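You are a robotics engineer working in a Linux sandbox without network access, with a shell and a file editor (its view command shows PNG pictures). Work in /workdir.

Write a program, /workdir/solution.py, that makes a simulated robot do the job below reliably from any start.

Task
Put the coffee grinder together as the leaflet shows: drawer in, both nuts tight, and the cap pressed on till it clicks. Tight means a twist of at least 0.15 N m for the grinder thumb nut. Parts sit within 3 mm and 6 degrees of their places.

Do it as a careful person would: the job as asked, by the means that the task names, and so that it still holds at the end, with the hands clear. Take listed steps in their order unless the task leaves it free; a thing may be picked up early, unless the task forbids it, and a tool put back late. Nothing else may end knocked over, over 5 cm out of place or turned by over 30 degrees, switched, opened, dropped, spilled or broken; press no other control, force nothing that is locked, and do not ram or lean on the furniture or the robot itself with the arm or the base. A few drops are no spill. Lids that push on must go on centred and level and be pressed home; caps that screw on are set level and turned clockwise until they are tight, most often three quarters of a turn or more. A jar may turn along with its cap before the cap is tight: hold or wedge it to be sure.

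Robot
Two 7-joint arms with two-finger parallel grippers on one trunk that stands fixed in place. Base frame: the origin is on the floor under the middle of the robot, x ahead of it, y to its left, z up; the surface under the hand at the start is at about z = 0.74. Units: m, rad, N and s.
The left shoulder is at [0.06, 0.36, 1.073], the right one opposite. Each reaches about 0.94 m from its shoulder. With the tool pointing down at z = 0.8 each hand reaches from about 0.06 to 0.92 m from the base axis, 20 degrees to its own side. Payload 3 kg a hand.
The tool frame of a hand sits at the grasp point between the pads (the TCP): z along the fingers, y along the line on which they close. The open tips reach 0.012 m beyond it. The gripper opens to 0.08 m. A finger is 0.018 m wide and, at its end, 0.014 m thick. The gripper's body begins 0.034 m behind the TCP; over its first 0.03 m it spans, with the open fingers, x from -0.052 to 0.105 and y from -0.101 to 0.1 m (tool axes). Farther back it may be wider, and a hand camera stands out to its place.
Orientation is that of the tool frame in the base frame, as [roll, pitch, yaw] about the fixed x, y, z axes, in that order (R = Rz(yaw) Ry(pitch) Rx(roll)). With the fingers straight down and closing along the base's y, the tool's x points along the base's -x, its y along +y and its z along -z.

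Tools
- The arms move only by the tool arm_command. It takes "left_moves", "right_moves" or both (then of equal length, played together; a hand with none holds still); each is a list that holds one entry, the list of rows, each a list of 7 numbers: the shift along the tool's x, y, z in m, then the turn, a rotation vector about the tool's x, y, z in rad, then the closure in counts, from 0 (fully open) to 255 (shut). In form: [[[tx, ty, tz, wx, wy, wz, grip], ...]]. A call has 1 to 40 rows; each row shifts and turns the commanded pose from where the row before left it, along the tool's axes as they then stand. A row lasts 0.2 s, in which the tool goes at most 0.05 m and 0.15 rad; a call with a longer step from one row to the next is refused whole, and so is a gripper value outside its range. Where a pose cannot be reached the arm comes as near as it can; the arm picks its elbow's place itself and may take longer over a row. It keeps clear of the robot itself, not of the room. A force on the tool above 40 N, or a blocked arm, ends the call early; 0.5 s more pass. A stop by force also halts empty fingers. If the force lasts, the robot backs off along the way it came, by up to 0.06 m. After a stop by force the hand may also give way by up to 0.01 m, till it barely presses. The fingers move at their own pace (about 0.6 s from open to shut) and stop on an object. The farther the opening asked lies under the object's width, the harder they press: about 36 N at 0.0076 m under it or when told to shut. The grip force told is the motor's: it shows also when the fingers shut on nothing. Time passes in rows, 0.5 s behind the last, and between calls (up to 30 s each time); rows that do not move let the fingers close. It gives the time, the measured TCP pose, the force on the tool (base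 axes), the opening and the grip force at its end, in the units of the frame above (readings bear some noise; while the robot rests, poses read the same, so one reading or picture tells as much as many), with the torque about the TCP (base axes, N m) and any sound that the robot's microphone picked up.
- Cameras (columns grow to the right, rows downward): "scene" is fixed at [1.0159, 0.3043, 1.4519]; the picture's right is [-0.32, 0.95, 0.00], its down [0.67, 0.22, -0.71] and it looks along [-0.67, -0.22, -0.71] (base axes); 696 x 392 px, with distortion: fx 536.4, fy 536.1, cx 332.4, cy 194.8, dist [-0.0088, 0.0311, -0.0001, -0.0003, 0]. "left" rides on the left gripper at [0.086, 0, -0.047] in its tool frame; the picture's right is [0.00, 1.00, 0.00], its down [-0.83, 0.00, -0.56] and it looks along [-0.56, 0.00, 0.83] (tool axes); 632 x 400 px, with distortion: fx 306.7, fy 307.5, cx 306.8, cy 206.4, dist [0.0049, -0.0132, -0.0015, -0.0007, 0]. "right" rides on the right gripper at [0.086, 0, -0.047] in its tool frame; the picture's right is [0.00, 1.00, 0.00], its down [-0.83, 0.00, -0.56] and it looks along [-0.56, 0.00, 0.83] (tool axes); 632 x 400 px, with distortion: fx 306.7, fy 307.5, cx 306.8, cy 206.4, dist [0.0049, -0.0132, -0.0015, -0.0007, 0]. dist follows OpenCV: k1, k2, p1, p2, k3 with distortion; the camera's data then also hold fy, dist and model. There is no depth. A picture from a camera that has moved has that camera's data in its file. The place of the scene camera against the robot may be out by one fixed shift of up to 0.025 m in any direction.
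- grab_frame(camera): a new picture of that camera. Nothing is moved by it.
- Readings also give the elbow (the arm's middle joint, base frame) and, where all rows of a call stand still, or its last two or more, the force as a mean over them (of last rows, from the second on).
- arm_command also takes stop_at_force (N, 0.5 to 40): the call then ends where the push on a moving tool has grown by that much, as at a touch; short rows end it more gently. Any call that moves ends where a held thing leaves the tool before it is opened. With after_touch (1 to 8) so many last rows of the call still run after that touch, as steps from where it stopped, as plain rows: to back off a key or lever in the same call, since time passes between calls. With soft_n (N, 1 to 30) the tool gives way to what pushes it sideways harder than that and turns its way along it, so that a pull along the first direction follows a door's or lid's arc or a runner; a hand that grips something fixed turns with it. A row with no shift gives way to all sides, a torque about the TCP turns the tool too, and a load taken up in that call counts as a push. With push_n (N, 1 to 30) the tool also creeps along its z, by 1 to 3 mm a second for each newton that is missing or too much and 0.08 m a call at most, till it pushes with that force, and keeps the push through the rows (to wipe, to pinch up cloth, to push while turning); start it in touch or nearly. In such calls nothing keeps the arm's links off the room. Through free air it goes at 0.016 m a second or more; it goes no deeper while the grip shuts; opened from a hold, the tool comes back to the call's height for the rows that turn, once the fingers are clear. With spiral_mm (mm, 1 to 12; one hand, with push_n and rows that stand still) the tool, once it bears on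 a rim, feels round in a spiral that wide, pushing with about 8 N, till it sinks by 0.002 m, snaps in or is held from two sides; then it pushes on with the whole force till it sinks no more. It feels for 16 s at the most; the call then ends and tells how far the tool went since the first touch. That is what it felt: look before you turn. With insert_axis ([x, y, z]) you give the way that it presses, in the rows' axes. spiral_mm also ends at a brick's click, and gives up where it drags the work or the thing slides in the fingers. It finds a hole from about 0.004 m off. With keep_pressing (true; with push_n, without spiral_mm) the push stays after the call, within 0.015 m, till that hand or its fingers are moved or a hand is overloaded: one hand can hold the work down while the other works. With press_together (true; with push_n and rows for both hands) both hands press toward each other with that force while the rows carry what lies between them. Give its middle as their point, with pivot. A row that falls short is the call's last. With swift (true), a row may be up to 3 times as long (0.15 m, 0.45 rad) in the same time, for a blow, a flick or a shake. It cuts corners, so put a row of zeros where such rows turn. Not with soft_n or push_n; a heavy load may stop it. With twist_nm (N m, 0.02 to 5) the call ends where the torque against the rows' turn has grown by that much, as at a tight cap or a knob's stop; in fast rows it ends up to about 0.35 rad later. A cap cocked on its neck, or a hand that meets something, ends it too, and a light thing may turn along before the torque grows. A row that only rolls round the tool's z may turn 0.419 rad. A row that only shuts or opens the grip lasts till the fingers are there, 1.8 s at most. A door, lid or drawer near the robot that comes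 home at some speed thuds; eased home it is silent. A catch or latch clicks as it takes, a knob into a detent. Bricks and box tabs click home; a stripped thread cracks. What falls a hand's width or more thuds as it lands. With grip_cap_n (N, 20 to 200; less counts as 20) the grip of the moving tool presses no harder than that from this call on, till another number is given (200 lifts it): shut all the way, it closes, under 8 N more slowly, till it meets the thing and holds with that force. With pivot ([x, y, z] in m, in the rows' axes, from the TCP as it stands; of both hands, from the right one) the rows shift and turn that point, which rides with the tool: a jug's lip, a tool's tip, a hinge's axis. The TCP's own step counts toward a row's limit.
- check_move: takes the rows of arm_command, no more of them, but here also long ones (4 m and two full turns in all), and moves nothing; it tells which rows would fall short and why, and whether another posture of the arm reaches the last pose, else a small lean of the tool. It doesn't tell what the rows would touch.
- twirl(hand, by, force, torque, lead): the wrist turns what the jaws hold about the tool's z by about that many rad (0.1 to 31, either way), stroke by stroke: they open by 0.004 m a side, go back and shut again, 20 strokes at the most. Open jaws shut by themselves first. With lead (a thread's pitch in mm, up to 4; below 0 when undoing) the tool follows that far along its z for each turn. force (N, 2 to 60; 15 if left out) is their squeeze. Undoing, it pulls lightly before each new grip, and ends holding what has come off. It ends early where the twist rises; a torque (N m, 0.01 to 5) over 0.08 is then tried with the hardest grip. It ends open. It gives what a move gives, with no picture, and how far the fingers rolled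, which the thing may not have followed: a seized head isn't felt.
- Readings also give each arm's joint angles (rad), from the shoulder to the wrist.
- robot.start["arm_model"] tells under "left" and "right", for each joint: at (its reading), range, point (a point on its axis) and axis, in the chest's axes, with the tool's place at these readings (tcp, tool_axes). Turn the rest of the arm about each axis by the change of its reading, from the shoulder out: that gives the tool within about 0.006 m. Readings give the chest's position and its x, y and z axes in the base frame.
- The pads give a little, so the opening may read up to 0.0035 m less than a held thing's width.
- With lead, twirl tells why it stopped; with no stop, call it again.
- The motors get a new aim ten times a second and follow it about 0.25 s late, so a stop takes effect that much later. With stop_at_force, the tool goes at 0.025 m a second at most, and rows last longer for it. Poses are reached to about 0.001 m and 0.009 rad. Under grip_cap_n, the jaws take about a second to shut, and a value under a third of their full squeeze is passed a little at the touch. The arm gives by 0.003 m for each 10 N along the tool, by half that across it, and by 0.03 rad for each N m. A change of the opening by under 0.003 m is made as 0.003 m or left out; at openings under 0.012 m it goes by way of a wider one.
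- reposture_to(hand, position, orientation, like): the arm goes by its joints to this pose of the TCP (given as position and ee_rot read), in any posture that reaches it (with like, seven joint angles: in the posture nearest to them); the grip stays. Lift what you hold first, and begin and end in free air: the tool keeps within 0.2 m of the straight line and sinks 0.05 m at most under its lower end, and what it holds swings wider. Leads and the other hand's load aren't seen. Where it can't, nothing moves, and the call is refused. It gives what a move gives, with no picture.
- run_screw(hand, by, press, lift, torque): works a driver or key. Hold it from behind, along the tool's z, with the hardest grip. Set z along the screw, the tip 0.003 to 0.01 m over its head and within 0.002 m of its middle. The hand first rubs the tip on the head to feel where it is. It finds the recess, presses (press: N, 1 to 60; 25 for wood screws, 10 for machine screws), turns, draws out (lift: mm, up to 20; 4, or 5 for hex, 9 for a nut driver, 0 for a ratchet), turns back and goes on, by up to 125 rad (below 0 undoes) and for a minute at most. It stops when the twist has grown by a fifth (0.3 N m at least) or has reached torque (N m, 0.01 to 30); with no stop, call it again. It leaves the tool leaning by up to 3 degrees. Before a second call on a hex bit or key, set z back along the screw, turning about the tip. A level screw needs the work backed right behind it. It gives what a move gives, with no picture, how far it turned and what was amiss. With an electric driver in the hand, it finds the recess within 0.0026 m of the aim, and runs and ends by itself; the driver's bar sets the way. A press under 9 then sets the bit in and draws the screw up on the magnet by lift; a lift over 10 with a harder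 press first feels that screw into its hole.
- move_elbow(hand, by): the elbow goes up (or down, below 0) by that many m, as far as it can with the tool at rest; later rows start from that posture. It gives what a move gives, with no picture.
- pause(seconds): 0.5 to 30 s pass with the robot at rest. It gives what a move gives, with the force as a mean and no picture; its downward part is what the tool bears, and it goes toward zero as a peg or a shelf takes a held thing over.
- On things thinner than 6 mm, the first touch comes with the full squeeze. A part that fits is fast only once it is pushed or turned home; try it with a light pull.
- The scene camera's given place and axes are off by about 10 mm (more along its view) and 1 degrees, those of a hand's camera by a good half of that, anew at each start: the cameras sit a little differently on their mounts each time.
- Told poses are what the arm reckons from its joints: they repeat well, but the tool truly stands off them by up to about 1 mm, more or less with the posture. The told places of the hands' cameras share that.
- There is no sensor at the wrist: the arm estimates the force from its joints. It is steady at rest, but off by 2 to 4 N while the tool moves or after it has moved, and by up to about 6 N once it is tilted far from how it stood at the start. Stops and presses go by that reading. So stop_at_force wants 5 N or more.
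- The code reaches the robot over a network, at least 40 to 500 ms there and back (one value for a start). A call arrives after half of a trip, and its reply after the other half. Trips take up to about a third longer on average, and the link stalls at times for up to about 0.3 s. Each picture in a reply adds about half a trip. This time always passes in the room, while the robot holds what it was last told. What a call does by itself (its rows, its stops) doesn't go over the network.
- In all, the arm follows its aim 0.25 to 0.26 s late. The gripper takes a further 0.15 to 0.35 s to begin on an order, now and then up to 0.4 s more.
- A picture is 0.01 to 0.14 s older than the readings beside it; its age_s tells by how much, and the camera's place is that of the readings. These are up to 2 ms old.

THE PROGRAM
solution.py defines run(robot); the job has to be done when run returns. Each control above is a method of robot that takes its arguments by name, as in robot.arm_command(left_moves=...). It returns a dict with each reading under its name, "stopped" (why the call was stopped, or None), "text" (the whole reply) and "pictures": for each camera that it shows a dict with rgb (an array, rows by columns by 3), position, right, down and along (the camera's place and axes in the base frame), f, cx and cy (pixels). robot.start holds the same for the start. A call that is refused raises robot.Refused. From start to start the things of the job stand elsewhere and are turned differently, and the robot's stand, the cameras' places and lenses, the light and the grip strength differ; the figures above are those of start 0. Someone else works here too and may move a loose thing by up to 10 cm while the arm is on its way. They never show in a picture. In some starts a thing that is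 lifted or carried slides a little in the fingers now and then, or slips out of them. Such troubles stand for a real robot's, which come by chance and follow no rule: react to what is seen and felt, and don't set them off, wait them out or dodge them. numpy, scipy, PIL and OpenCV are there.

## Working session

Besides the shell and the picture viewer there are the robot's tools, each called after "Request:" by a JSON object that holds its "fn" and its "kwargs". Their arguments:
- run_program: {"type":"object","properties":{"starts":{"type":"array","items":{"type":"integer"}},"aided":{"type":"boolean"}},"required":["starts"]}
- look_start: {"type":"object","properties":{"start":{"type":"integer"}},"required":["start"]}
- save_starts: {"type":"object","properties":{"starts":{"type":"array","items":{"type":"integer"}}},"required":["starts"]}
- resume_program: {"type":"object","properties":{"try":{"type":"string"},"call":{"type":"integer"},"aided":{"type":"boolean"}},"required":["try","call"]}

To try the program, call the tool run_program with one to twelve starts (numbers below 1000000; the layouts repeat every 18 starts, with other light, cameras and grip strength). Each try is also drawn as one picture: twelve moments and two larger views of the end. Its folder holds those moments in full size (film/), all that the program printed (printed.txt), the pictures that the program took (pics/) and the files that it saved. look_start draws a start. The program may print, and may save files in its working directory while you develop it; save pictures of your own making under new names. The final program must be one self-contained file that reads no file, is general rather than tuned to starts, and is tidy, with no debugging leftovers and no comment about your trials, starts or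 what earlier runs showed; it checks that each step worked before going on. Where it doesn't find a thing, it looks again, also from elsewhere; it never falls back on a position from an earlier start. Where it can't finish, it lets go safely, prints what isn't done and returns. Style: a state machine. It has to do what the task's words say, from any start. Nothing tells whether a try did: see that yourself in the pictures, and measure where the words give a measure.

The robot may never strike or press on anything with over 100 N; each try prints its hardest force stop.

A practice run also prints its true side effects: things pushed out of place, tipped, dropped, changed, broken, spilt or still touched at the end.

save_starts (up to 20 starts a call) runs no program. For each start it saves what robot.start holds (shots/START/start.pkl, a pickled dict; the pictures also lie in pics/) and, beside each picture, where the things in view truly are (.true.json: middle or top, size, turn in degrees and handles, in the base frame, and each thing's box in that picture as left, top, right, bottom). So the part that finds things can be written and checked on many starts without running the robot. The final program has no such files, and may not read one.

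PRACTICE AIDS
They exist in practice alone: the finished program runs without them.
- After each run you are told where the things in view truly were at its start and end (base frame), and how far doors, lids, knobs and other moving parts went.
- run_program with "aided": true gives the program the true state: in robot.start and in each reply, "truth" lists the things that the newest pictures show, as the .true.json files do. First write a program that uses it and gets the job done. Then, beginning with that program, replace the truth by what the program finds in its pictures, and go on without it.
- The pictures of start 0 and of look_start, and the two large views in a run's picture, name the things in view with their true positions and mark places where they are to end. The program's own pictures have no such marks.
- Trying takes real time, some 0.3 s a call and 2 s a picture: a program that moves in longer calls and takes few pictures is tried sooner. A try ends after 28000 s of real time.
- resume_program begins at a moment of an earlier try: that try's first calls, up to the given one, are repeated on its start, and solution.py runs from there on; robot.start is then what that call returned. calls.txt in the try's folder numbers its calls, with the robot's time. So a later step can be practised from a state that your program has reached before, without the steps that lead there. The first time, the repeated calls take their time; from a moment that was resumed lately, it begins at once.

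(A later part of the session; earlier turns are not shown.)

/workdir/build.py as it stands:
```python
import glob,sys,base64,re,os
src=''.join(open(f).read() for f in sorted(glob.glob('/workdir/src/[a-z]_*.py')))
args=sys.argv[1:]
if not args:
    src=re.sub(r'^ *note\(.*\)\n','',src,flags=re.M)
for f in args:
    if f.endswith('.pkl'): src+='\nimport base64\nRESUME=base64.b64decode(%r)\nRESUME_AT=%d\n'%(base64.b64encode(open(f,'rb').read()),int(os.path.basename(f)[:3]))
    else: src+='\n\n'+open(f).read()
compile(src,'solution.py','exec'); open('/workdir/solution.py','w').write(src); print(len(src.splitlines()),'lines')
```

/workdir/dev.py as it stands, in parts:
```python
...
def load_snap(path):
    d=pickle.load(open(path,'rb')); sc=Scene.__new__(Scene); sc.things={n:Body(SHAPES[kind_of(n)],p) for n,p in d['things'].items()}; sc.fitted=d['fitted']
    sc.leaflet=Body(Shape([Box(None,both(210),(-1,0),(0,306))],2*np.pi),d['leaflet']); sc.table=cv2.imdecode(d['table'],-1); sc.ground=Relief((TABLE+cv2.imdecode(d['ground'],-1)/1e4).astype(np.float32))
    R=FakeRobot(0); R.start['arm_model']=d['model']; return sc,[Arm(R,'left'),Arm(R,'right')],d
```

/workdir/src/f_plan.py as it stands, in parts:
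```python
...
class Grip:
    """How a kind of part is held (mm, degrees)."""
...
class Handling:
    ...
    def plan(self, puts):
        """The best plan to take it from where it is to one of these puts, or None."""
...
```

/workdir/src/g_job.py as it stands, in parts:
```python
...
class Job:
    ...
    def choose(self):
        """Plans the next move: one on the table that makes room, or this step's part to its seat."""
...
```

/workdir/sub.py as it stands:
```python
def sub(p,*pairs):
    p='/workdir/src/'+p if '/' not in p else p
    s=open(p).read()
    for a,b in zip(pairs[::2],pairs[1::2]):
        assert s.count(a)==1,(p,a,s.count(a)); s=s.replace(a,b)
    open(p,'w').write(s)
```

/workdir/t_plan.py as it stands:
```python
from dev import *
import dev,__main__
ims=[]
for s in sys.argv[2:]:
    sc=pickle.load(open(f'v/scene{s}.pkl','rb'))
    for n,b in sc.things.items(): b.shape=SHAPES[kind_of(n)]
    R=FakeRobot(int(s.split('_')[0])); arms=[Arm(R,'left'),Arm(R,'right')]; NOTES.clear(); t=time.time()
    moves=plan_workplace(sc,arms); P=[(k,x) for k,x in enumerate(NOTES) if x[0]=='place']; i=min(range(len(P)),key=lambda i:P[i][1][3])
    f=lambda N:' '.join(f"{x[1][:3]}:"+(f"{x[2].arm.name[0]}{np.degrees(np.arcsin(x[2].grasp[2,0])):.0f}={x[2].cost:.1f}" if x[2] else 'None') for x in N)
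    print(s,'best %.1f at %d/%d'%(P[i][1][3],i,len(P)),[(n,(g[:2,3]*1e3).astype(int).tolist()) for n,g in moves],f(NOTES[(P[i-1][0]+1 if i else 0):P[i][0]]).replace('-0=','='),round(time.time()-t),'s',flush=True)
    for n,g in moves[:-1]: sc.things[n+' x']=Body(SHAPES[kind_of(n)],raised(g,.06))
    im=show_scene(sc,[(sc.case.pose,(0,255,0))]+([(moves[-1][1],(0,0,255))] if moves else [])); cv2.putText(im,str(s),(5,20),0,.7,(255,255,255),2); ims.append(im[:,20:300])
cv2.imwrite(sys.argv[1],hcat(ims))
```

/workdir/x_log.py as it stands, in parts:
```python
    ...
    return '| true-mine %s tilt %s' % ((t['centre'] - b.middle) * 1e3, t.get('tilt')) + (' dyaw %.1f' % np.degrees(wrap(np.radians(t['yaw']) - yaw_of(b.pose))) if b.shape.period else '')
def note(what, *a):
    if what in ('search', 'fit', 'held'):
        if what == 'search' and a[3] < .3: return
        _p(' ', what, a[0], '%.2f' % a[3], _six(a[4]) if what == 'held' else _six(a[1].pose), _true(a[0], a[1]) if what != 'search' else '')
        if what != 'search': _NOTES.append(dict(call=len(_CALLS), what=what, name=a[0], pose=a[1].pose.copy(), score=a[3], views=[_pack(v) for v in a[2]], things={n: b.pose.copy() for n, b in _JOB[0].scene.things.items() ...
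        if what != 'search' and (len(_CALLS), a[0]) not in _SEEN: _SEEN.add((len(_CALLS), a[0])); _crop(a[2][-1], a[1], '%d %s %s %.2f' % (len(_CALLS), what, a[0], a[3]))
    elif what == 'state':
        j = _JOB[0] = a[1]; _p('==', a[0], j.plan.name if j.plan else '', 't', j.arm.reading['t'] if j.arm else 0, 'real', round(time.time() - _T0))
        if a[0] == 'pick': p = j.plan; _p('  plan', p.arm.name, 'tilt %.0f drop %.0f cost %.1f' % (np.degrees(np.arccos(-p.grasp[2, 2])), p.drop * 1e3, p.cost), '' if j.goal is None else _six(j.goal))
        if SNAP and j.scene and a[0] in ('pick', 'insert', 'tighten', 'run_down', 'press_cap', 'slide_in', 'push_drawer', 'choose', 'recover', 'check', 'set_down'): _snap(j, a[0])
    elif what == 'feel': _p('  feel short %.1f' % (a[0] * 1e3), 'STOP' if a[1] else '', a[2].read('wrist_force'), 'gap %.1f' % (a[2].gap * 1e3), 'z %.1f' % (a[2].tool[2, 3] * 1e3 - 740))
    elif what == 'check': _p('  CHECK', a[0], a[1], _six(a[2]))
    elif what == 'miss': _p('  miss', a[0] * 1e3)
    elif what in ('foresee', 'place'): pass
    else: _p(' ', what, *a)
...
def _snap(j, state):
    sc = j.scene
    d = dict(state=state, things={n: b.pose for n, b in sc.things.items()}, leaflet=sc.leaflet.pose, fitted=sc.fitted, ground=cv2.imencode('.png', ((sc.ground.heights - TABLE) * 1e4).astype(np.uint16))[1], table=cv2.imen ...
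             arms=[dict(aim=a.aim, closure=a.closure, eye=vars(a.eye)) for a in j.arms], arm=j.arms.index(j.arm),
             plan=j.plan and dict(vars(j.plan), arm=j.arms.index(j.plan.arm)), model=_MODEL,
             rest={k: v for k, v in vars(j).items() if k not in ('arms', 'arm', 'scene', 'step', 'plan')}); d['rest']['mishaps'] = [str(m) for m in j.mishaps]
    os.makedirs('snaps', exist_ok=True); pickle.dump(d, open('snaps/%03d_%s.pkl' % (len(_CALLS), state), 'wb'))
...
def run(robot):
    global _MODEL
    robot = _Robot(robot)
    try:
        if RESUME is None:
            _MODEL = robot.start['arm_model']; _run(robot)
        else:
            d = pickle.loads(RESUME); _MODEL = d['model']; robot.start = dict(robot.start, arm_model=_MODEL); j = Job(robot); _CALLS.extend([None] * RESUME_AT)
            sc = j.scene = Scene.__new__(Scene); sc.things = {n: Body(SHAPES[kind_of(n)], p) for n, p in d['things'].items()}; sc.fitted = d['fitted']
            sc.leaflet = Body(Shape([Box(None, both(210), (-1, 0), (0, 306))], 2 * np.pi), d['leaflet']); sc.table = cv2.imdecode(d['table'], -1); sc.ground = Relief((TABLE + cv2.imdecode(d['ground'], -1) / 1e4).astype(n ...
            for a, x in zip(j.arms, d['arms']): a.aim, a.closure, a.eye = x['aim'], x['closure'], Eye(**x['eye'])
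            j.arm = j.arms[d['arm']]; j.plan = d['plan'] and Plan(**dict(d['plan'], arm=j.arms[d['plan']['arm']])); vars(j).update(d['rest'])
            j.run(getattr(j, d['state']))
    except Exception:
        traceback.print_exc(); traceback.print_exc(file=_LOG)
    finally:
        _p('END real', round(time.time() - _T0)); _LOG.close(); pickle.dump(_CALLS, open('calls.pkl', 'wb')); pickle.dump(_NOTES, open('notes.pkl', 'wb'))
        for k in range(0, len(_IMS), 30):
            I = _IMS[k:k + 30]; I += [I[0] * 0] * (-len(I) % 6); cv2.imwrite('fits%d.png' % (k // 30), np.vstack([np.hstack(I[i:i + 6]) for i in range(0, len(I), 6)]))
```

View /workdir/v/a.png

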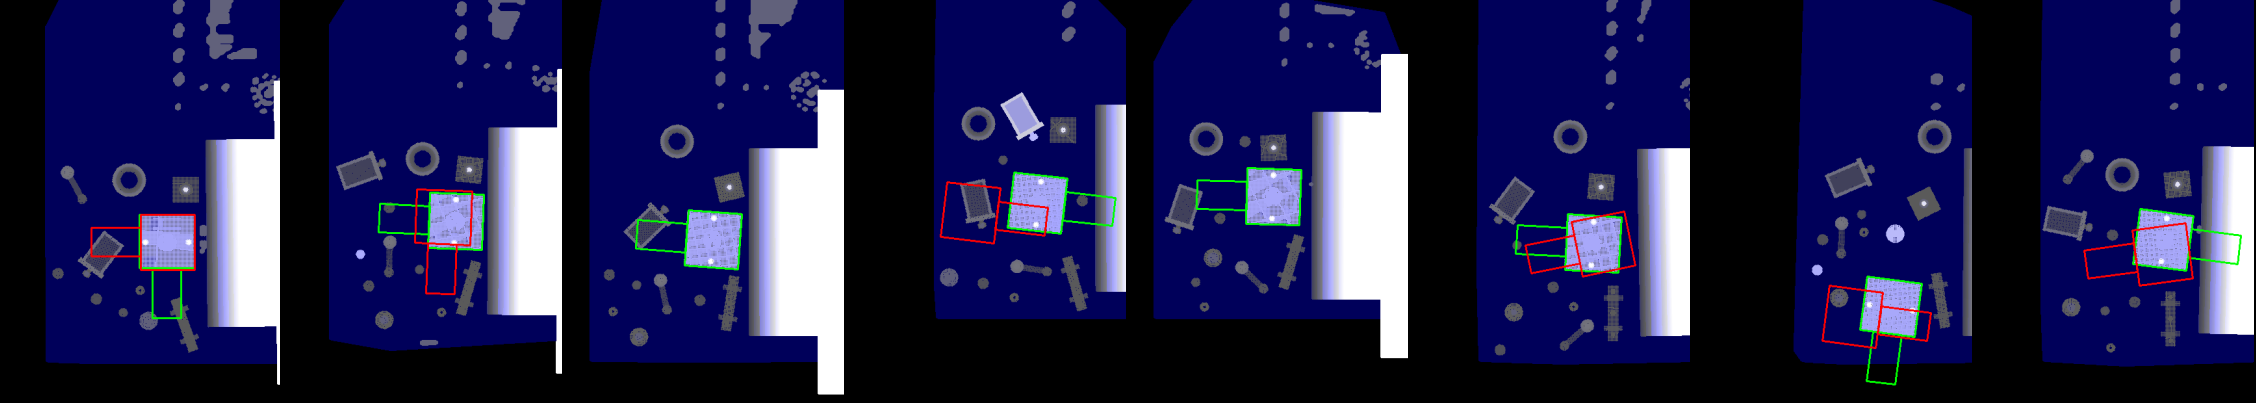

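View /workdir/v/b.png

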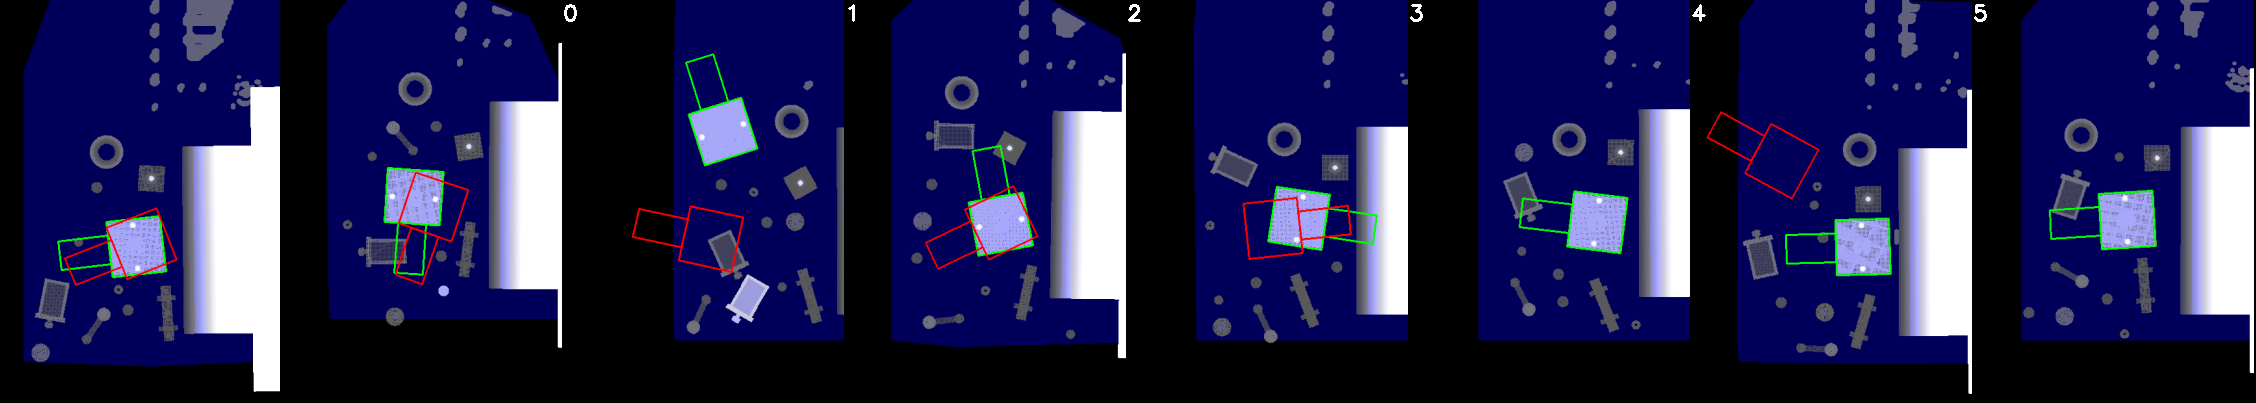

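```bash
cd /workdir; python3 build.py x_log.py
```

```text
2229 lines
```

Request:
{"fn": "run_program", "kwargs": {"starts": [57,60,52,53], "aided": true}}

```text
start 57: the program ran to its end; ended at 63 s after 32 calls; force stops 0; side effects: none; picture: runs/018_start57/film.png
truly, at the start (base frame, m): grinder case middle [0.599, -0.109, 0.805], turned -7.0 degrees; grounds drawer middle [0.596, 0.029, 0.758], turned -77.0 degrees; grinding ring middle [0.428, 0.094, 0.752], turned -79.0 degrees; grinder spindle middle [0.768, -0.168, 0.798], turned 179.0 degrees; brass hopper middle [0.782, 0.027, 0.758], turned -172.0 degrees; green bridge middle [0.414, -0.195, 0.756], turned -164.0 degrees; black spacer middle [0.382, -0.056, 0.75], turned 174.0 degrees; grinder crank middle [0.448, -0.094, 0.759], turned 80.0 degrees; grinder thumb nut middle [0.605, -0.212, 0.747], turned -13.0 degrees; grinder thumb nut middle [0.415, 0.016, 0.747], turned -88.0 degrees; red dome cap middle [0.698, -0.03, 0.748], turned -159.0 degrees; grinder leaflet middle [0.61, -0.344, 0.873], turned 180.0 degrees; bridge rest middle [0.414, -0.195, 0.746], turned -164.0 degrees
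truly, at the end (base frame, m): grinder case middle [0.599, -0.109, 0.805], turned -7.0 degrees; grounds drawer middle [0.596, 0.029, 0.758], turned -77.0 degrees; grinding ring middle [0.428, 0.094, 0.752], turned -79.0 degrees; grinder spindle middle [0.768, -0.168, 0.798], turned 179.0 degrees; brass hopper middle [0.782, 0.027, 0.758], turned -172.0 degrees; green bridge middle [0.414, -0.195, 0.756], turned -164.0 degrees; black spacer middle [0.382, -0.056, 0.75], turned 174.0 degrees; grinder crank middle [0.448, -0.094, 0.759], turned 80.0 degrees; grinder thumb nut middle [0.605, -0.212, 0.747], turned -13.0 degrees; grinder thumb nut middle [0.415, 0.016, 0.747], turned -88.0 degrees; red dome cap middle [0.698, -0.03, 0.748], turned -159.0 degrees; bridge rest middle [0.414, -0.195, 0.746], turned -164.0 degrees
Traceback (most recent call last):
  File "solution.py", line 2216, in run
    _MODEL = robot.start['arm_model']; _run(robot)
                                       ~~~~^^^^^^^
  File "solution.py", line 2142, in run
    Job(robot).run()
    ~~~~~~~~~~~~~~^^
  File "solution.py", line 1587, in run
    note('state', state.__name__, self)
    ~~~~^^^^^^^^^^^^^^^^^^^^^^^^^^^^^^^
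  File "solution.py", line 2180, in note
    if SNAP and j.scene and a[0] in ('pick', 'insert', 'tighten', 'run_down', 'press_cap', 'slide_in', 'push_drawer', 'choose', 'recover', 'check', 'set_down'): _snap(j, a[0])
                                                                                                                                                                 ~~~~~^^^^^^^^^
  File "solution.py", line 2193, in _snap
    os.makedirs('snaps', exist_ok=True); pickle.dump(d, open('snaps/%03d_%s.pkl' % (len(_CALLS), state), 'wb'))
                                         ~~~~~~~~~~~^^^^^^^^^^^^^^^^^^^^^^^^^^^^^^^^^^^^^^^^^^^^^^^^^^^^^^^^^^^
_pickle.PicklingError: Can't pickle <class '<run_path>.Grip'>: import of module '<run_path>' failed

start 60: the program ran to its end; ended at 65 s after 31 calls; force stops 0; side effects: none; picture: runs/018_start60/film.png
truly, at the start (base frame, m): grinder case middle [0.361, -0.126, 0.805], turned -98.0 degrees; grounds drawer middle [0.659, -0.035, 0.758], turned 23.0 degrees; grinding ring middle [0.382, -0.006, 0.752], turned 93.0 degrees; grinder spindle middle [0.599, -0.201, 0.798], turned -154.0 degrees; brass hopper middle [0.753, -0.226, 0.758], turned -103.0 degrees; green bridge middle [0.376, -0.24, 0.756], turned -170.0 degrees; black spacer middle [0.533, -0.063, 0.75], turned -164.0 degrees; grinder crank middle [0.521, -0.011, 0.759], turned -1.0 degrees; grinder thumb nut middle [0.516, 0.032, 0.747], turned -96.0 degrees; grinder thumb nut middle [0.255, -0.336, 0.747], turned 10.0 degrees; red dome cap middle [0.574, -0.058, 0.748], turned -96.0 degrees; grinder leaflet middle [0.51, -0.394, 0.873], turned 180.0 degrees; box leaflet middle [0.58, -0.606, 0.873], turned 0.0 degrees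; spindle block middle [0.599, -0.201, 0.75], turned -154.0 degrees; enamel clock face middle [0.845, -0.425, 0.754], turned 180.0 degrees; bridge rest middle [0.376, -0.24, 0.746], turned -170.0 degrees
truly, at the end (base frame, m): grinder case middle [0.361, -0.126, 0.805], turned -98.0 degrees; grounds drawer middle [0.659, -0.035, 0.758], turned 23.0 degrees; grinding ring middle [0.382, -0.006, 0.752], turned 93.0 degrees; grinder spindle middle [0.599, -0.201, 0.798], turned -154.0 degrees; brass hopper middle [0.753, -0.226, 0.758], turned -103.0 degrees; green bridge middle [0.376, -0.24, 0.756], turned -170.0 degrees; black spacer middle [0.533, -0.063, 0.75], turned -164.0 degrees; grinder crank middle [0.521, -0.011, 0.759], turned -1.0 degrees; grinder thumb nut middle [0.516, 0.032, 0.747], turned -96.0 degrees; grinder thumb nut middle [0.255, -0.336, 0.747], turned 10.0 degrees; red dome cap middle [0.574, -0.058, 0.748], turned -96.0 degrees; bridge rest middle [0.376, -0.24, 0.746], turned -170.0 degrees; box leaflet middle [0.58, -0.606, 0.873], turned 0.0 degrees
Traceback (most recent call last):
  File "solution.py", line 2216, in run
    _MODEL = robot.start['arm_model']; _run(robot)
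                                       ~~~~^^^^^^^
  File "solution.py", line 2142, in run
    Job(robot).run()
    ~~~~~~~~~~~~~~^^
  File "solution.py", line 1587, in run
    note('state', state.__name__, self)
    ~~~~^^^^^^^^^^^^^^^^^^^^^^^^^^^^^^^
  File "solution.py", line 2180, in note
    if SNAP and j.scene and a[0] in ('pick', 'insert', 'tighten', 'run_down', 'press_cap', 'slide_in', 'push_drawer', 'choose', 'recover', 'check', 'set_down'): _snap(j, a[0])
                                                                                                                                                                 ~~~~~^^^^^^^^^
  File "solution.py", line 2193, in _snap
    os.makedirs('snaps', exist_ok=True); pickle.dump(d, open('snaps/%03d_%s.pkl' % (len(_CALLS), state), 'wb'))
                                         ~~~~~~~~~~~^^^^^^^^^^^^^^^^^^^^^^^^^^^^^^^^^^^^^^^^^^^^^^^^^^^^^^^^^^^
_pickle.PicklingError: Can't pickle <class '<run_path>.Grip'>: import of module '<run_path>' failed

start 52: the program ran to its end; ended at 73 s after 30 calls; force stops 0; side effects: none; picture: runs/018_start52/film.png
truly, at the start (base frame, m): grinder case middle [0.514, -0.064, 0.805], turned -174.0 degrees; grounds drawer middle [0.458, 0.111, 0.758], turned 72.0 degrees; grinding ring middle [0.339, 0.054, 0.752], turned -104.0 degrees; grinder spindle middle [0.64, -0.093, 0.798], turned -172.0 degrees; brass hopper middle [0.773, -0.019, 0.758], turned 9.0 degrees; green bridge middle [0.328, -0.151, 0.756], turned 180.0 degrees; black spacer middle [0.552, 0.064, 0.75], turned 169.0 degrees; grinder crank middle [0.671, 0.047, 0.759], turned -103.0 degrees; grinder thumb nut middle [0.364, -0.02, 0.747], turned 175.0 degrees; grinder thumb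 nut middle [0.297, 0.109, 0.747], turned 59.0 degrees; red dome cap middle [0.616, 0.024, 0.748], turned -71.0 degrees; grinder leaflet middle [0.516, -0.293, 0.873], turned 179.0 degrees; spindle block middle [0.64, -0.093, 0.75], turned -172.0 degrees; box leaflet middle [0.58, -0.506, 0.873], turned 0.0 degrees; bridge rest middle [0.328, -0.151, 0.746], turned 180.0 degrees; centre cap middle [0.82, -0.125, 0.748], turned 180.0 degrees
truly, at the end (base frame, m): grinder case middle [0.514, -0.064, 0.805], turned -174.0 degrees; grounds drawer middle [0.458, 0.111, 0.758], turned 72.0 degrees; grinding ring middle [0.339, 0.054, 0.752], turned -104.0 degrees; grinder spindle middle [0.64, -0.093, 0.798], turned -172.0 degrees; brass hopper middle [0.773, -0.019, 0.758], turned 9.0 degrees; green bridge middle [0.328, -0.151, 0.756], turned 180.0 degrees; black spacer middle [0.552, 0.064, 0.75], turned 169.0 degrees; grinder crank middle [0.671, 0.047, 0.759], turned -103.0 degrees; grinder thumb nut middle [0.364, -0.02, 0.747], turned 175.0 degrees; grinder thumb nut middle [0.297, 0.109, 0.747], turned 59.0 degrees; red dome cap middle [0.616, 0.024, 0.748], turned -71.0 degrees; bridge rest middle [0.328, -0.151, 0.746], turned 180.0 degrees; spindle block middle [0.64, -0.093, 0.75], turned -172.0 degrees; grinder leaflet middle [0.516, -0.293, 0.873], turned 179.0 degrees
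Traceback (most recent call last):
  File "solution.py", line 2216, in run
    _MODEL = robot.start['arm_model']; _run(robot)
                                       ~~~~^^^^^^^
  File "solution.py", line 2142, in run
    Job(robot).run()
    ~~~~~~~~~~~~~~^^
  File "solution.py", line 1587, in run
    note('state', state.__name__, self)
    ~~~~^^^^^^^^^^^^^^^^^^^^^^^^^^^^^^^
  File "solution.py", line 2180, in note
    if SNAP and j.scene and a[0] in ('pick', 'insert', 'tighten', 'run_down', 'press_cap', 'slide_in', 'push_drawer', 'choose', 'recover', 'check', 'set_down'): _snap(j, a[0])
                                                                                                                                                                 ~~~~~^^^^^^^^^
  File "solution.py", line 2193, in _snap
    os.makedirs('snaps', exist_ok=True); pickle.dump(d, open('snaps/%03d_%s.pkl' % (len(_CALLS), state), 'wb'))
                                         ~~~~~~~~~~~^^^^^^^^^^^^^^^^^^^^^^^^^^^^^^^^^^^^^^^^^^^^^^^^^^^^^^^^^^^
_pickle.PicklingError: Can't pickle <class '<run_path>.Grip'>: import of module '<run_path>' failed

start 53: the program ran to its end; ended at 64 s after 31 calls; force stops 0; side effects: none; picture: runs/018_start53/film.png
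truly, at the start (base frame, m): grinder case middle [0.736, -0.054, 0.805], turned -57.0 degrees; grounds drawer middle [0.445, -0.001, 0.758], turned 12.0 degrees; grinding ring middle [0.554, -0.122, 0.752], turned -2.0 degrees; grinder spindle middle [0.689, -0.233, 0.798], turned 168.0 degrees; brass hopper middle [0.793, -0.217, 0.758], turned 165.0 degrees; green bridge middle [0.424, -0.175, 0.756], turned 170.0 degrees; black spacer middle [0.453, -0.106, 0.75], turned -104.0 degrees; grinder crank middle [0.582, -0.227, 0.759], turned 36.0 degrees; grinder thumb nut middle [0.328, -0.124, 0.747], turned -176.0 degrees; grinder thumb nut middle [0.526, -0.034, 0.747], turned 107.0 degrees; red dome cap middle [0.326, -0.17, 0.748], turned -43.0 degrees; grinder leaflet middle [0.543, -0.387, 0.873], turned 180.0 degrees; box leaflet middle [0.63, -0.606, 0.873], turned 0.0 degrees; spindle block middle [0.689, -0.233, 0.75], turned 168.0 degrees; bridge rest middle [0.424, -0.175, 0.746], turned 170.0 degrees; enamel clock face middle [0.895, -0.425, 0.754], turned 180.0 degrees
truly, at the end (base frame, m): grinder case middle [0.736, -0.054, 0.805], turned -57.0 degrees; grounds drawer middle [0.445, -0.001, 0.758], turned 12.0 degrees; grinding ring middle [0.554, -0.122, 0.752], turned -2.0 degrees; grinder spindle middle [0.689, -0.233, 0.798], turned 168.0 degrees; brass hopper middle [0.793, -0.217, 0.758], turned 165.0 degrees; green bridge middle [0.424, -0.175, 0.756], turned 170.0 degrees; black spacer middle [0.453, -0.106, 0.75], turned -104.0 degrees; grinder crank middle [0.582, -0.227, 0.759], turned 36.0 degrees; grinder thumb nut middle [0.328, -0.124, 0.747], turned -176.0 degrees; grinder thumb nut middle [0.526, -0.034, 0.747], turned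 107.0 degrees; red dome cap middle [0.326, -0.17, 0.748], turned -43.0 degrees; bridge rest middle [0.424, -0.175, 0.746], turned 170.0 degrees
Traceback (most recent call last):
  File "solution.py", line 2216, in run
    _MODEL = robot.start['arm_model']; _run(robot)
                                       ~~~~^^^^^^^
  File "solution.py", line 2142, in run
    Job(robot).run()
    ~~~~~~~~~~~~~~^^
  File "solution.py", line 1587, in run
    note('state', state.__name__, self)
    ~~~~^^^^^^^^^^^^^^^^^^^^^^^^^^^^^^^
  File "solution.py", line 2180, in note
    if SNAP and j.scene and a[0] in ('pick', 'insert', 'tighten', 'run_down', 'press_cap', 'slide_in', 'push_drawer', 'choose', 'recover', 'check', 'set_down'): _snap(j, a[0])
                                                                                                                                                                 ~~~~~^^^^^^^^^
  File "solution.py", line 2193, in _snap
    os.makedirs('snaps', exist_ok=True); pickle.dump(d, open('snaps/%03d_%s.pkl' % (len(_CALLS), state), 'wb'))
                                         ~~~~~~~~~~~^^^^^^^^^^^^^^^^^^^^^^^^^^^^^^^^^^^^^^^^^^^^^^^^^^^^^^^^^^^
_pickle.PicklingError: Can't pickle <class '<run_path>.Grip'>: import of module '<run_path>' failed
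```

```bash
cd /workdir; python3 - <<'E'
from sub import sub
sub('/workdir/x_log.py',"arm=j.arms.index(j.plan.arm)), model","arm=j.arms.index(j.plan.arm), grip=vars(j.plan.grip)), model","arm=j.arms[d['plan']['arm']]))","arm=j.arms[d['plan']['arm']], grip=Grip(**d['plan']['grip'])))",
"def note(what, *a):\n","def note(what, *a):\n    try: _note(what, *a)\n    except Exception: traceback.print_exc(file=_LOG)\ndef _note(what, *a):\n")
E
ls runs/018_start52/snaps runs/018_start53/snaps; cat > t_mk.py <<'E'
from dev import *
import __main__
for run,n in zip(sys.argv[1::2],sys.argv[2::2]):
    sc,arms,d=load_snap(sorted(glob.glob(f'runs/{run}/snaps/*choose.pkl'))[0]); pickle.dump(sc,open(f'v/scene{n}.pkl','wb'))
E
python3 t_mk.py 018_start52 16 018_start53 17; OMP_NUM_THREADS=1 python3 t_plan.py v/a.png 16 17; for s in 57 60 52 53; do grep -h "plan\|elbow" runs/018_start$s/log.txt; done
```

```text
runs/018_start52/snaps:
030_choose.pkl
030_pick.pkl

runs/018_start53/snaps:
031_choose.pkl
031_pick.pkl
16 best 19.4 at 0/1 [] dra:l=0.7 rin:l=0.9 spi:l=0.0 hop:l42=5.6 bri:l17=6.1 nut:l=0.5 nut:r=1.2 spa:l15=1.5 cra:l=1.2 cap:l=1.6 1 s
17 best 22.9 at 1/3 [('case', [650, -16])] dra:r=1.4 rin:l=0.4 spi:r=0.8 hop:r36=6.0 bri:l=2.2 nut:l=1.7 nut:l=0.4 spa:l=1.2 cra:l=2.0 cap:l=1.2 3 s
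10   elbow -0.04 [ 0.3  0.4  0.5  1.6 -0.4  1.4 -0.7] [-0.4  0.   0.2] 18.9
13   elbow -0.05 [ 0.1  0.4  0.4  1.6 -0.4  1.1 -2. ] [-0.3  0.1  0.2] 23.6
15   elbow 0.073 [-0.5 -0.5 -0.2  2.3 -0.1  1.4 -0.1] [ 0.7  0.5 -0. ] 31.3
20   elbow 0.047 [ 0.6  0.6  0.6  1.3 -0.4  1.6 -0.4] [-0.1  0.2  0. ] 41.1
23   elbow 0.035 [ 0.2  0.5  0.4  1.4 -0.4  1.4 -0.9] [-0.3  0.  -0.1] 45.6
26   elbow 0.054 [ 0.3  0.5  0.5  1.5 -0.4  1.2 -1.8] [-0.5 -0.5  0. ] 50.2
32   plan right tilt 0 drop 0 cost 1.3 [770.4 -89.6 740.    0.    0.  -60. ]
10   elbow -0.041 [ 0.6  0.3  0.1  1.6 -0.2  1.3 -0.8] [ 0.3  0.3 -0.9] 20.9
14   elbow 0.072 [-0.5 -0.5 -0.1  2.3 -0.1  1.4 -0.1] [ 0.2 -0.1  0.1] 32.3
17   elbow -0.035 [ 0.2 -0.3  0.4  2.4 -0.1  1.2 -0.9] [0.1 0.2 0.1] 38.5
20   elbow 0.046 [ 0.8  0.6  0.4  1.3 -0.4  1.6 -0.4] [-0.   0.3  0.3] 43.3
25   elbow 0.039 [ 0.3  0.5  0.5  1.5 -0.4  1.2 -1.8] [-0.  -0.5  0.1] 51.7
31   plan left tilt 15 drop 0 cost 1.5 [ 554. -124.  740.    0.    0.    0.]
12   elbow -0.044 [ 0.2  0.4  0.3  1.6 -0.3  1.1 -2. ] [-0.5  0.3  0.1] 27.2
14   elbow 0.076 [-0.5 -0.5 -0.2  2.3 -0.1  1.4 -0.1] [-0.4 -0.6  0.3] 35.6
19   elbow 0.044 [ 0.8  0.6  0.4  1.3 -0.4  1.6 -0.4] [ 0.1 -0.3  0.2] 47.6
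24   elbow 0.039 [ 0.3  0.5  0.5  1.5 -0.4  1.2 -1.8] [ 0.2  0.7 -0. ] 57.8
30   plan left tilt 0 drop 0 cost 0.7 
6   elbow 0.04 [ 0.  -0.5  0.2  2.5  0.2  1.4  0.2] [ 0.2 -0.1  0. ] 11.1
11   elbow -0.053 [ 0.3  0.4  0.5  1.6 -0.4  1.4 -0.7] [-0.1  0.8 -0.1] 21.4
14   elbow -0.043 [ 0.4  0.4  0.   1.6 -0.2  1.  -2.1] [-0.4  0.8  0.3] 26.4
16   elbow 0.095 [-0.4 -0.6 -0.3  2.3 -0.2  1.4  0. ] [0.1 0.1 0. ] 34.1
25   elbow 0.039 [ 0.6  0.4  0.   1.5 -0.2  1.1 -1.9] [-0.1 -0.2 -0.8] 51.6
31   plan left tilt 0 drop 0 cost 0.5 [650.  -16.  740.    0.    0.  -11.9]
```

```bash
cd /workdir; python3 build.py x_log.py
```

```text
2232 lines
```

Request:
{"fn": "run_program", "kwargs": {"starts": [57,60,52,53], "aided": true}}

```text
start 57: the program ran to its end; ended at 722 s after 282 calls; force stops 0; side effects: none; picture: runs/019_start57/film.png
truly, at the start (base frame, m): grinder case middle [0.599, -0.109, 0.805], turned -7.0 degrees; grounds drawer middle [0.596, 0.029, 0.758], turned -77.0 degrees; grinding ring middle [0.428, 0.094, 0.752], turned -79.0 degrees; grinder spindle middle [0.768, -0.168, 0.798], turned 179.0 degrees; brass hopper middle [0.782, 0.027, 0.758], turned -172.0 degrees; green bridge middle [0.414, -0.195, 0.756], turned -164.0 degrees; black spacer middle [0.382, -0.056, 0.75], turned 174.0 degrees; grinder crank middle [0.448, -0.094, 0.759], turned 80.0 degrees; grinder thumb nut middle [0.605, -0.212, 0.747], turned -13.0 degrees; grinder thumb nut middle [0.415, 0.016, 0.747], turned -88.0 degrees; red dome cap middle [0.698, -0.03, 0.748], turned -159.0 degrees; grinder leaflet middle [0.61, -0.344, 0.873], turned 180.0 degrees; bridge rest middle [0.414, -0.195, 0.746], turned -164.0 degrees
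truly, at the end (base frame, m): grinder case middle [0.559, -0.028, 0.805], turned 115.0 degrees; grounds drawer middle [0.587, -0.015, 0.768], turned 115.0 degrees; grinding ring middle [0.561, -0.027, 0.812], turned -99.0 degrees; grinder spindle middle [0.561, -0.027, 0.852], turned -167.0 degrees; brass hopper middle [0.782, 0.027, 0.758], turned -172.0 degrees; green bridge middle [0.414, -0.195, 0.756], turned -164.0 degrees; black spacer middle [0.382, -0.056, 0.75], turned 174.0 degrees; grinder crank middle [0.448, -0.094, 0.759], turned 80.0 degrees; grinder thumb nut middle [0.605, -0.212, 0.747], turned -13.0 degrees; grinder thumb nut middle [0.415, 0.016, 0.747], turned -88.0 degrees; red dome cap middle [0.698, -0.03, 0.748], turned -159.0 degrees
drawer: the case is not where it was
hopper: the move was stopped: stopped in row 1 (right hand): the arm was blocked (forearm on something outside); the commanded pose is now the measured one
hopper: the fingers met something on the way to the hopper
hopper: the move was stopped: stopped in row 14 (right hand): the arm was blocked (forearm on something outside); the commanded pose is now the measured one
hopper: the move was stopped: stopped in row 24 (left hand): the arm was blocked (forearm on something outside); the commanded pose is now the measured one
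hopper: the move was stopped: stopped in row 1 (right hand): the arm was blocked (forearm on something outside); the commanded pose is now the measured one
hopper: the arm did not get to where it was sent
hopper: the arm did not get to where it was sent
Not done: hopper, bridge, nut 1, nut 2, spacer, crank, cap

start 60: the program ran to its end; ended at 144 s after 48 calls; force stops 0; side effects: none; picture: runs/019_start60/film.png
truly, at the start (base frame, m): grinder case middle [0.361, -0.126, 0.805], turned -98.0 degrees; grounds drawer middle [0.659, -0.035, 0.758], turned 23.0 degrees; grinding ring middle [0.382, -0.006, 0.752], turned 93.0 degrees; grinder spindle middle [0.599, -0.201, 0.798], turned -154.0 degrees; brass hopper middle [0.753, -0.226, 0.758], turned -103.0 degrees; green bridge middle [0.376, -0.24, 0.756], turned -170.0 degrees; black spacer middle [0.533, -0.063, 0.75], turned -164.0 degrees; grinder crank middle [0.521, -0.011, 0.759], turned -1.0 degrees; grinder thumb nut middle [0.516, 0.032, 0.747], turned -96.0 degrees; grinder thumb nut middle [0.255, -0.336, 0.747], turned 10.0 degrees; red dome cap middle [0.574, -0.058, 0.748], turned -96.0 degrees; grinder leaflet middle [0.51, -0.394, 0.873], turned 180.0 degrees; box leaflet middle [0.58, -0.606, 0.873], turned 0.0 degrees; spindle block middle [0.599, -0.201, 0.75], turned -154.0 degrees; enamel clock face middle [0.845, -0.425, 0.754], turned 180.0 degrees; bridge rest middle [0.376, -0.24, 0.746], turned -170.0 degrees
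truly, at the end (base frame, m): grinder case middle [0.361, -0.126, 0.805], turned -98.0 degrees; grounds drawer middle [0.659, -0.035, 0.758], turned 23.0 degrees; grinding ring middle [0.382, -0.006, 0.752], turned 93.0 degrees; grinder spindle middle [0.599, -0.201, 0.798], turned -154.0 degrees; brass hopper middle [0.753, -0.226, 0.758], turned -103.0 degrees; green bridge middle [0.376, -0.24, 0.756], turned -170.0 degrees; black spacer middle [0.533, -0.063, 0.75], turned -164.0 degrees; grinder crank middle [0.521, -0.011, 0.759], turned -1.0 degrees; grinder thumb nut middle [0.516, 0.032, 0.747], turned -96.0 degrees; grinder thumb nut middle [0.255, -0.336, 0.747], turned 10.0 degrees; red dome cap middle [0.574, -0.058, 0.748], turned -96.0 degrees; box leaflet middle [0.58, -0.606, 0.873], turned 0.0 degrees
drawer: the arm did not get to where it was sent
drawer: the arm did not get to where it was sent
drawer: the arm did not get to where it was sent
drawer: the arm did not get to where it was sent
drawer: the arm did not get to where it was sent
drawer: the arm did not get to where it was sent
drawer: the arm did not get to where it was sent
Not done: drawer, ring, spindle, hopper, bridge, nut 1, nut 2, spacer, crank, cap

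start 52: the program ran to its end; ended at 1298 s after 629 calls; force stops 0; side effects: none; picture: runs/019_start52/film.png
truly, at the start (base frame, m): grinder case middle [0.514, -0.064, 0.805], turned -174.0 degrees; grounds drawer middle [0.458, 0.111, 0.758], turned 72.0 degrees; grinding ring middle [0.339, 0.054, 0.752], turned -104.0 degrees; grinder spindle middle [0.64, -0.093, 0.798], turned -172.0 degrees; brass hopper middle [0.773, -0.019, 0.758], turned 9.0 degrees; green bridge middle [0.328, -0.151, 0.756], turned 180.0 degrees; black spacer middle [0.552, 0.064, 0.75], turned 169.0 degrees; grinder crank middle [0.671, 0.047, 0.759], turned -103.0 degrees; grinder thumb nut middle [0.364, -0.02, 0.747], turned 175.0 degrees; grinder thumb nut middle [0.297, 0.109, 0.747], turned 59.0 degrees; red dome cap middle [0.616, 0.024, 0.748], turned -71.0 degrees; grinder leaflet middle [0.516, -0.293, 0.873], turned 179.0 degrees; spindle block middle [0.64, -0.093, 0.75], turned -172.0 degrees; box leaflet middle [0.58, -0.506, 0.873], turned 0.0 degrees; bridge rest middle [0.328, -0.151, 0.746], turned 180.0 degrees; centre cap middle [0.82, -0.125, 0.748], turned 180.0 degrees
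truly, at the end (base frame, m): grinder case middle [0.511, -0.064, 0.805], turned -176.0 degrees; grounds drawer middle [0.507, -0.033, 0.768], turned -176.0 degrees; grinding ring middle [0.511, -0.061, 0.812], turned -139.0 degrees; grinder spindle middle [0.51, -0.061, 0.853], turned -179.0 degrees; brass hopper middle [0.51, -0.062, 0.83], turned 179.0 degrees; green bridge middle [0.511, -0.061, 0.856], turned -176.0 degrees; black spacer middle [0.51, -0.061, 0.87], turned 28.0 degrees; grinder crank middle [0.472, -0.065, 0.896], turned -175.0 degrees; grinder thumb nut middle [0.56, -0.058, 0.867], turned 88.0 degrees; grinder thumb nut middle [0.461, -0.065, 0.867], turned -128.0 degrees; red dome cap middle [0.509, -0.062, 0.905], turned -40.0 degrees
nut 1: it is not home yet
nut 2: the move was stopped: stopped in row 11 (right hand): the held thing left the tool; the commanded pose is now the measured one
nut 2: the nut is not at its seat
nut 2: it is not home yet
nut 2: it is not home yet
nut 2: it sits at its seat, but gave no sign of being fast
cap: it is not home yet

start 53: the program ran to its end; ended at 814 s after 490 calls; force stops 0; side effects: none; picture: runs/019_start53/film.png
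truly, at the start (base frame, m): grinder case middle [0.736, -0.054, 0.805], turned -57.0 degrees; grounds drawer middle [0.445, -0.001, 0.758], turned 12.0 degrees; grinding ring middle [0.554, -0.122, 0.752], turned -2.0 degrees; grinder spindle middle [0.689, -0.233, 0.798], turned 168.0 degrees; brass hopper middle [0.793, -0.217, 0.758], turned 165.0 degrees; green bridge middle [0.424, -0.175, 0.756], turned 170.0 degrees; black spacer middle [0.453, -0.106, 0.75], turned -104.0 degrees; grinder crank middle [0.582, -0.227, 0.759], turned 36.0 degrees; grinder thumb nut middle [0.328, -0.124, 0.747], turned -176.0 degrees; grinder thumb nut middle [0.526, -0.034, 0.747], turned 107.0 degrees; red dome cap middle [0.326, -0.17, 0.748], turned -43.0 degrees; grinder leaflet middle [0.543, -0.387, 0.873], turned 180.0 degrees; box leaflet middle [0.63, -0.606, 0.873], turned 0.0 degrees; spindle block middle [0.689, -0.233, 0.75], turned 168.0 degrees; bridge rest middle [0.424, -0.175, 0.746], turned 170.0 degrees; enamel clock face middle [0.895, -0.425, 0.754], turned 180.0 degrees
truly, at the end (base frame, m): grinder case middle [0.652, -0.011, 0.805], turned -14.0 degrees; grounds drawer middle [0.644, -0.04, 0.768], turned -13.0 degrees; grinding ring middle [0.65, -0.013, 0.812], turned -2.0 degrees; grinder spindle middle [0.651, -0.014, 0.853], turned -177.0 degrees; brass hopper middle [0.651, -0.013, 0.83], turned -14.0 degrees; green bridge middle [0.651, -0.013, 0.856], turned -14.0 degrees; black spacer middle [0.651, -0.014, 0.87], turned -87.0 degrees; grinder crank middle [0.689, -0.024, 0.896], turned -14.0 degrees; grinder thumb nut middle [0.7, -0.025, 0.867], turned -149.0 degrees; grinder thumb nut middle [0.603, -0.001, 0.867], turned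 175.0 degrees; red dome cap middle [0.653, -0.015, 0.905], turned 9.0 degrees
hopper: it is not home yet
nut 1: the fingers met something on the way to the nut
nut 1: it is not home yet
nut 1: it is not home yet
nut 1: it sits at its seat, but gave no sign of being fast
cap: it is not home yet
```

```bash
cd /workdir; cat lg; grep -v "feel short\| miss \|stroke \|fit case\| search" runs/019_start60/log.txt | cut -c1-260 | tail -40; sed -n 28,48p runs/019_start60/calls.txt | cut -c1-200
```

```text
#!/bin/bash
# compact log: one line per (call, name) for fits
python3 - "$@" <<'P'
import sys,re
L=open(f'/workdir/runs/{sys.argv[1]}/log.txt').read().splitlines(); lo=int(sys.argv[2]) if len(sys.argv)>2 else 0; hi=int(sys.argv[3]) if len(sys.argv)>3 else 10**6; out=[];last=None
for l in L:
    m=re.match(r'(\d+) ',l); c=int(m.group(1)) if m else lo
    if not lo<=c<=hi or ' search ' in l or l.rstrip().endswith(('text: stops so far: 1','text: stops so far: 2')): continue
    l=re.sub(r' +',' ',l).replace('[ ','[').replace(' ]',']').replace('-0. ','0 ').replace('0. ','0 ').replace('true-mine ','')
    m=re.match(r'(\d+) fit (\D+\d?) (\d\.\d\d)',l)
    if m and last and last[0]==m.group(1,2):
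        if float(m.group(3))>last[1]: out[-1]=l; last=(last[0],float(m.group(3)))
        continue
    last=(m.group(1,2),float(m.group(3))) if m else None; out.append(l)
print('\n'.join(x[:210] for x in out))
P
0 == survey  t 0 real 0
10   elbow -0.041 [ 0.6  0.3  0.1  1.6 -0.2  1.3 -0.8] [ 0.3  0.3 -0.9] 20.9
14   elbow 0.072 [-0.5 -0.5 -0.1  2.3 -0.1  1.4 -0.1] [ 0.2 -0.   0.1] 32.3
17   elbow -0.035 [ 0.2 -0.3  0.4  2.4 -0.1  1.2 -0.9] [0.1 0.2 0.1] 38.5
20   elbow 0.046 [ 0.8  0.6  0.4  1.3 -0.4  1.6 -0.4] [0.2 0.5 0.3] 43.3
25   elbow 0.039 [ 0.3  0.5  0.5  1.5 -0.4  1.2 -1.8] [ 0.2 -0.5  0.3] 51.8
31 == choose  t 64.3 real 370
31 == pick nut 2 t 64.3 real 415
31   plan left tilt 42 drop 0 cost 1.2 [434.  32. 740.   0.   0.   0.]
32 !!!! drawer: the arm did not get to where it was sent
32 == recover nut 2 t 101.2 real 482
33 == survey nut 2 t 104.1 real 488
34   elbow 0.096 [ 1.   0.5  0.4  1.6 -0.8  1.5 -1. ] [ 66.8 112.5 178.1] 105.8
35 !!!! drawer: the arm did not get to where it was sent
35 == recover nut 2 t 111.1 real 501
36 == survey nut 2 t 114.0 real 507
37 !!!! drawer: the arm did not get to where it was sent
37 == recover nut 2 t 115.9 real 511
38 == survey nut 2 t 118.8 real 516
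39 !!!! drawer: the arm did not get to where it was sent
39 == recover nut 2 t 120.7 real 520
40 == survey nut 2 t 123.6 real 526
41 !!!! drawer: the arm did not get to where it was sent
41 == recover nut 2 t 125.5 real 529
42 == survey nut 2 t 128.4 real 536
43   elbow -0.041 [ 0.5 -0.9  0.1  2.3 -0.   2.  -0.6] [-167.4  131.6  168.6] 129.4
44 !!!! drawer: the arm did not get to where it was sent
44 == recover nut 2 t 131.3 real 541
45 == survey nut 2 t 134.4 real 546
46 !!!! drawer: the arm did not get to where it was sent
46 == give_up nut 2 t 136.3 real 551
46 !!!! Not done: drawer, ring, spindle, hopper, bridge, nut 1, nut 2, spacer, crank, cap
47 == finish nut 2 t 139.2 real 556
48 END real 564
28 61.1 s arm_command
29 61.2 s grab_frame
30 64.3 s arm_command
31 64.5 s grab_frame
32 101.2 s arm_command
33 104.1 s arm_command
34 105.8 s move_elbow
35 111.1 s arm_command
36 114.0 s arm_command
37 115.9 s arm_command
38 118.8 s arm_command
39 120.7 s arm_command
40 123.6 s arm_command
41 125.5 s arm_command
42 128.4 s arm_command
43 129.4 s move_elbow
44 131.3 s arm_command
45 134.4 s arm_command
46 136.3 s arm_command
47 139.2 s arm_command
48 144.1 s arm_command
```

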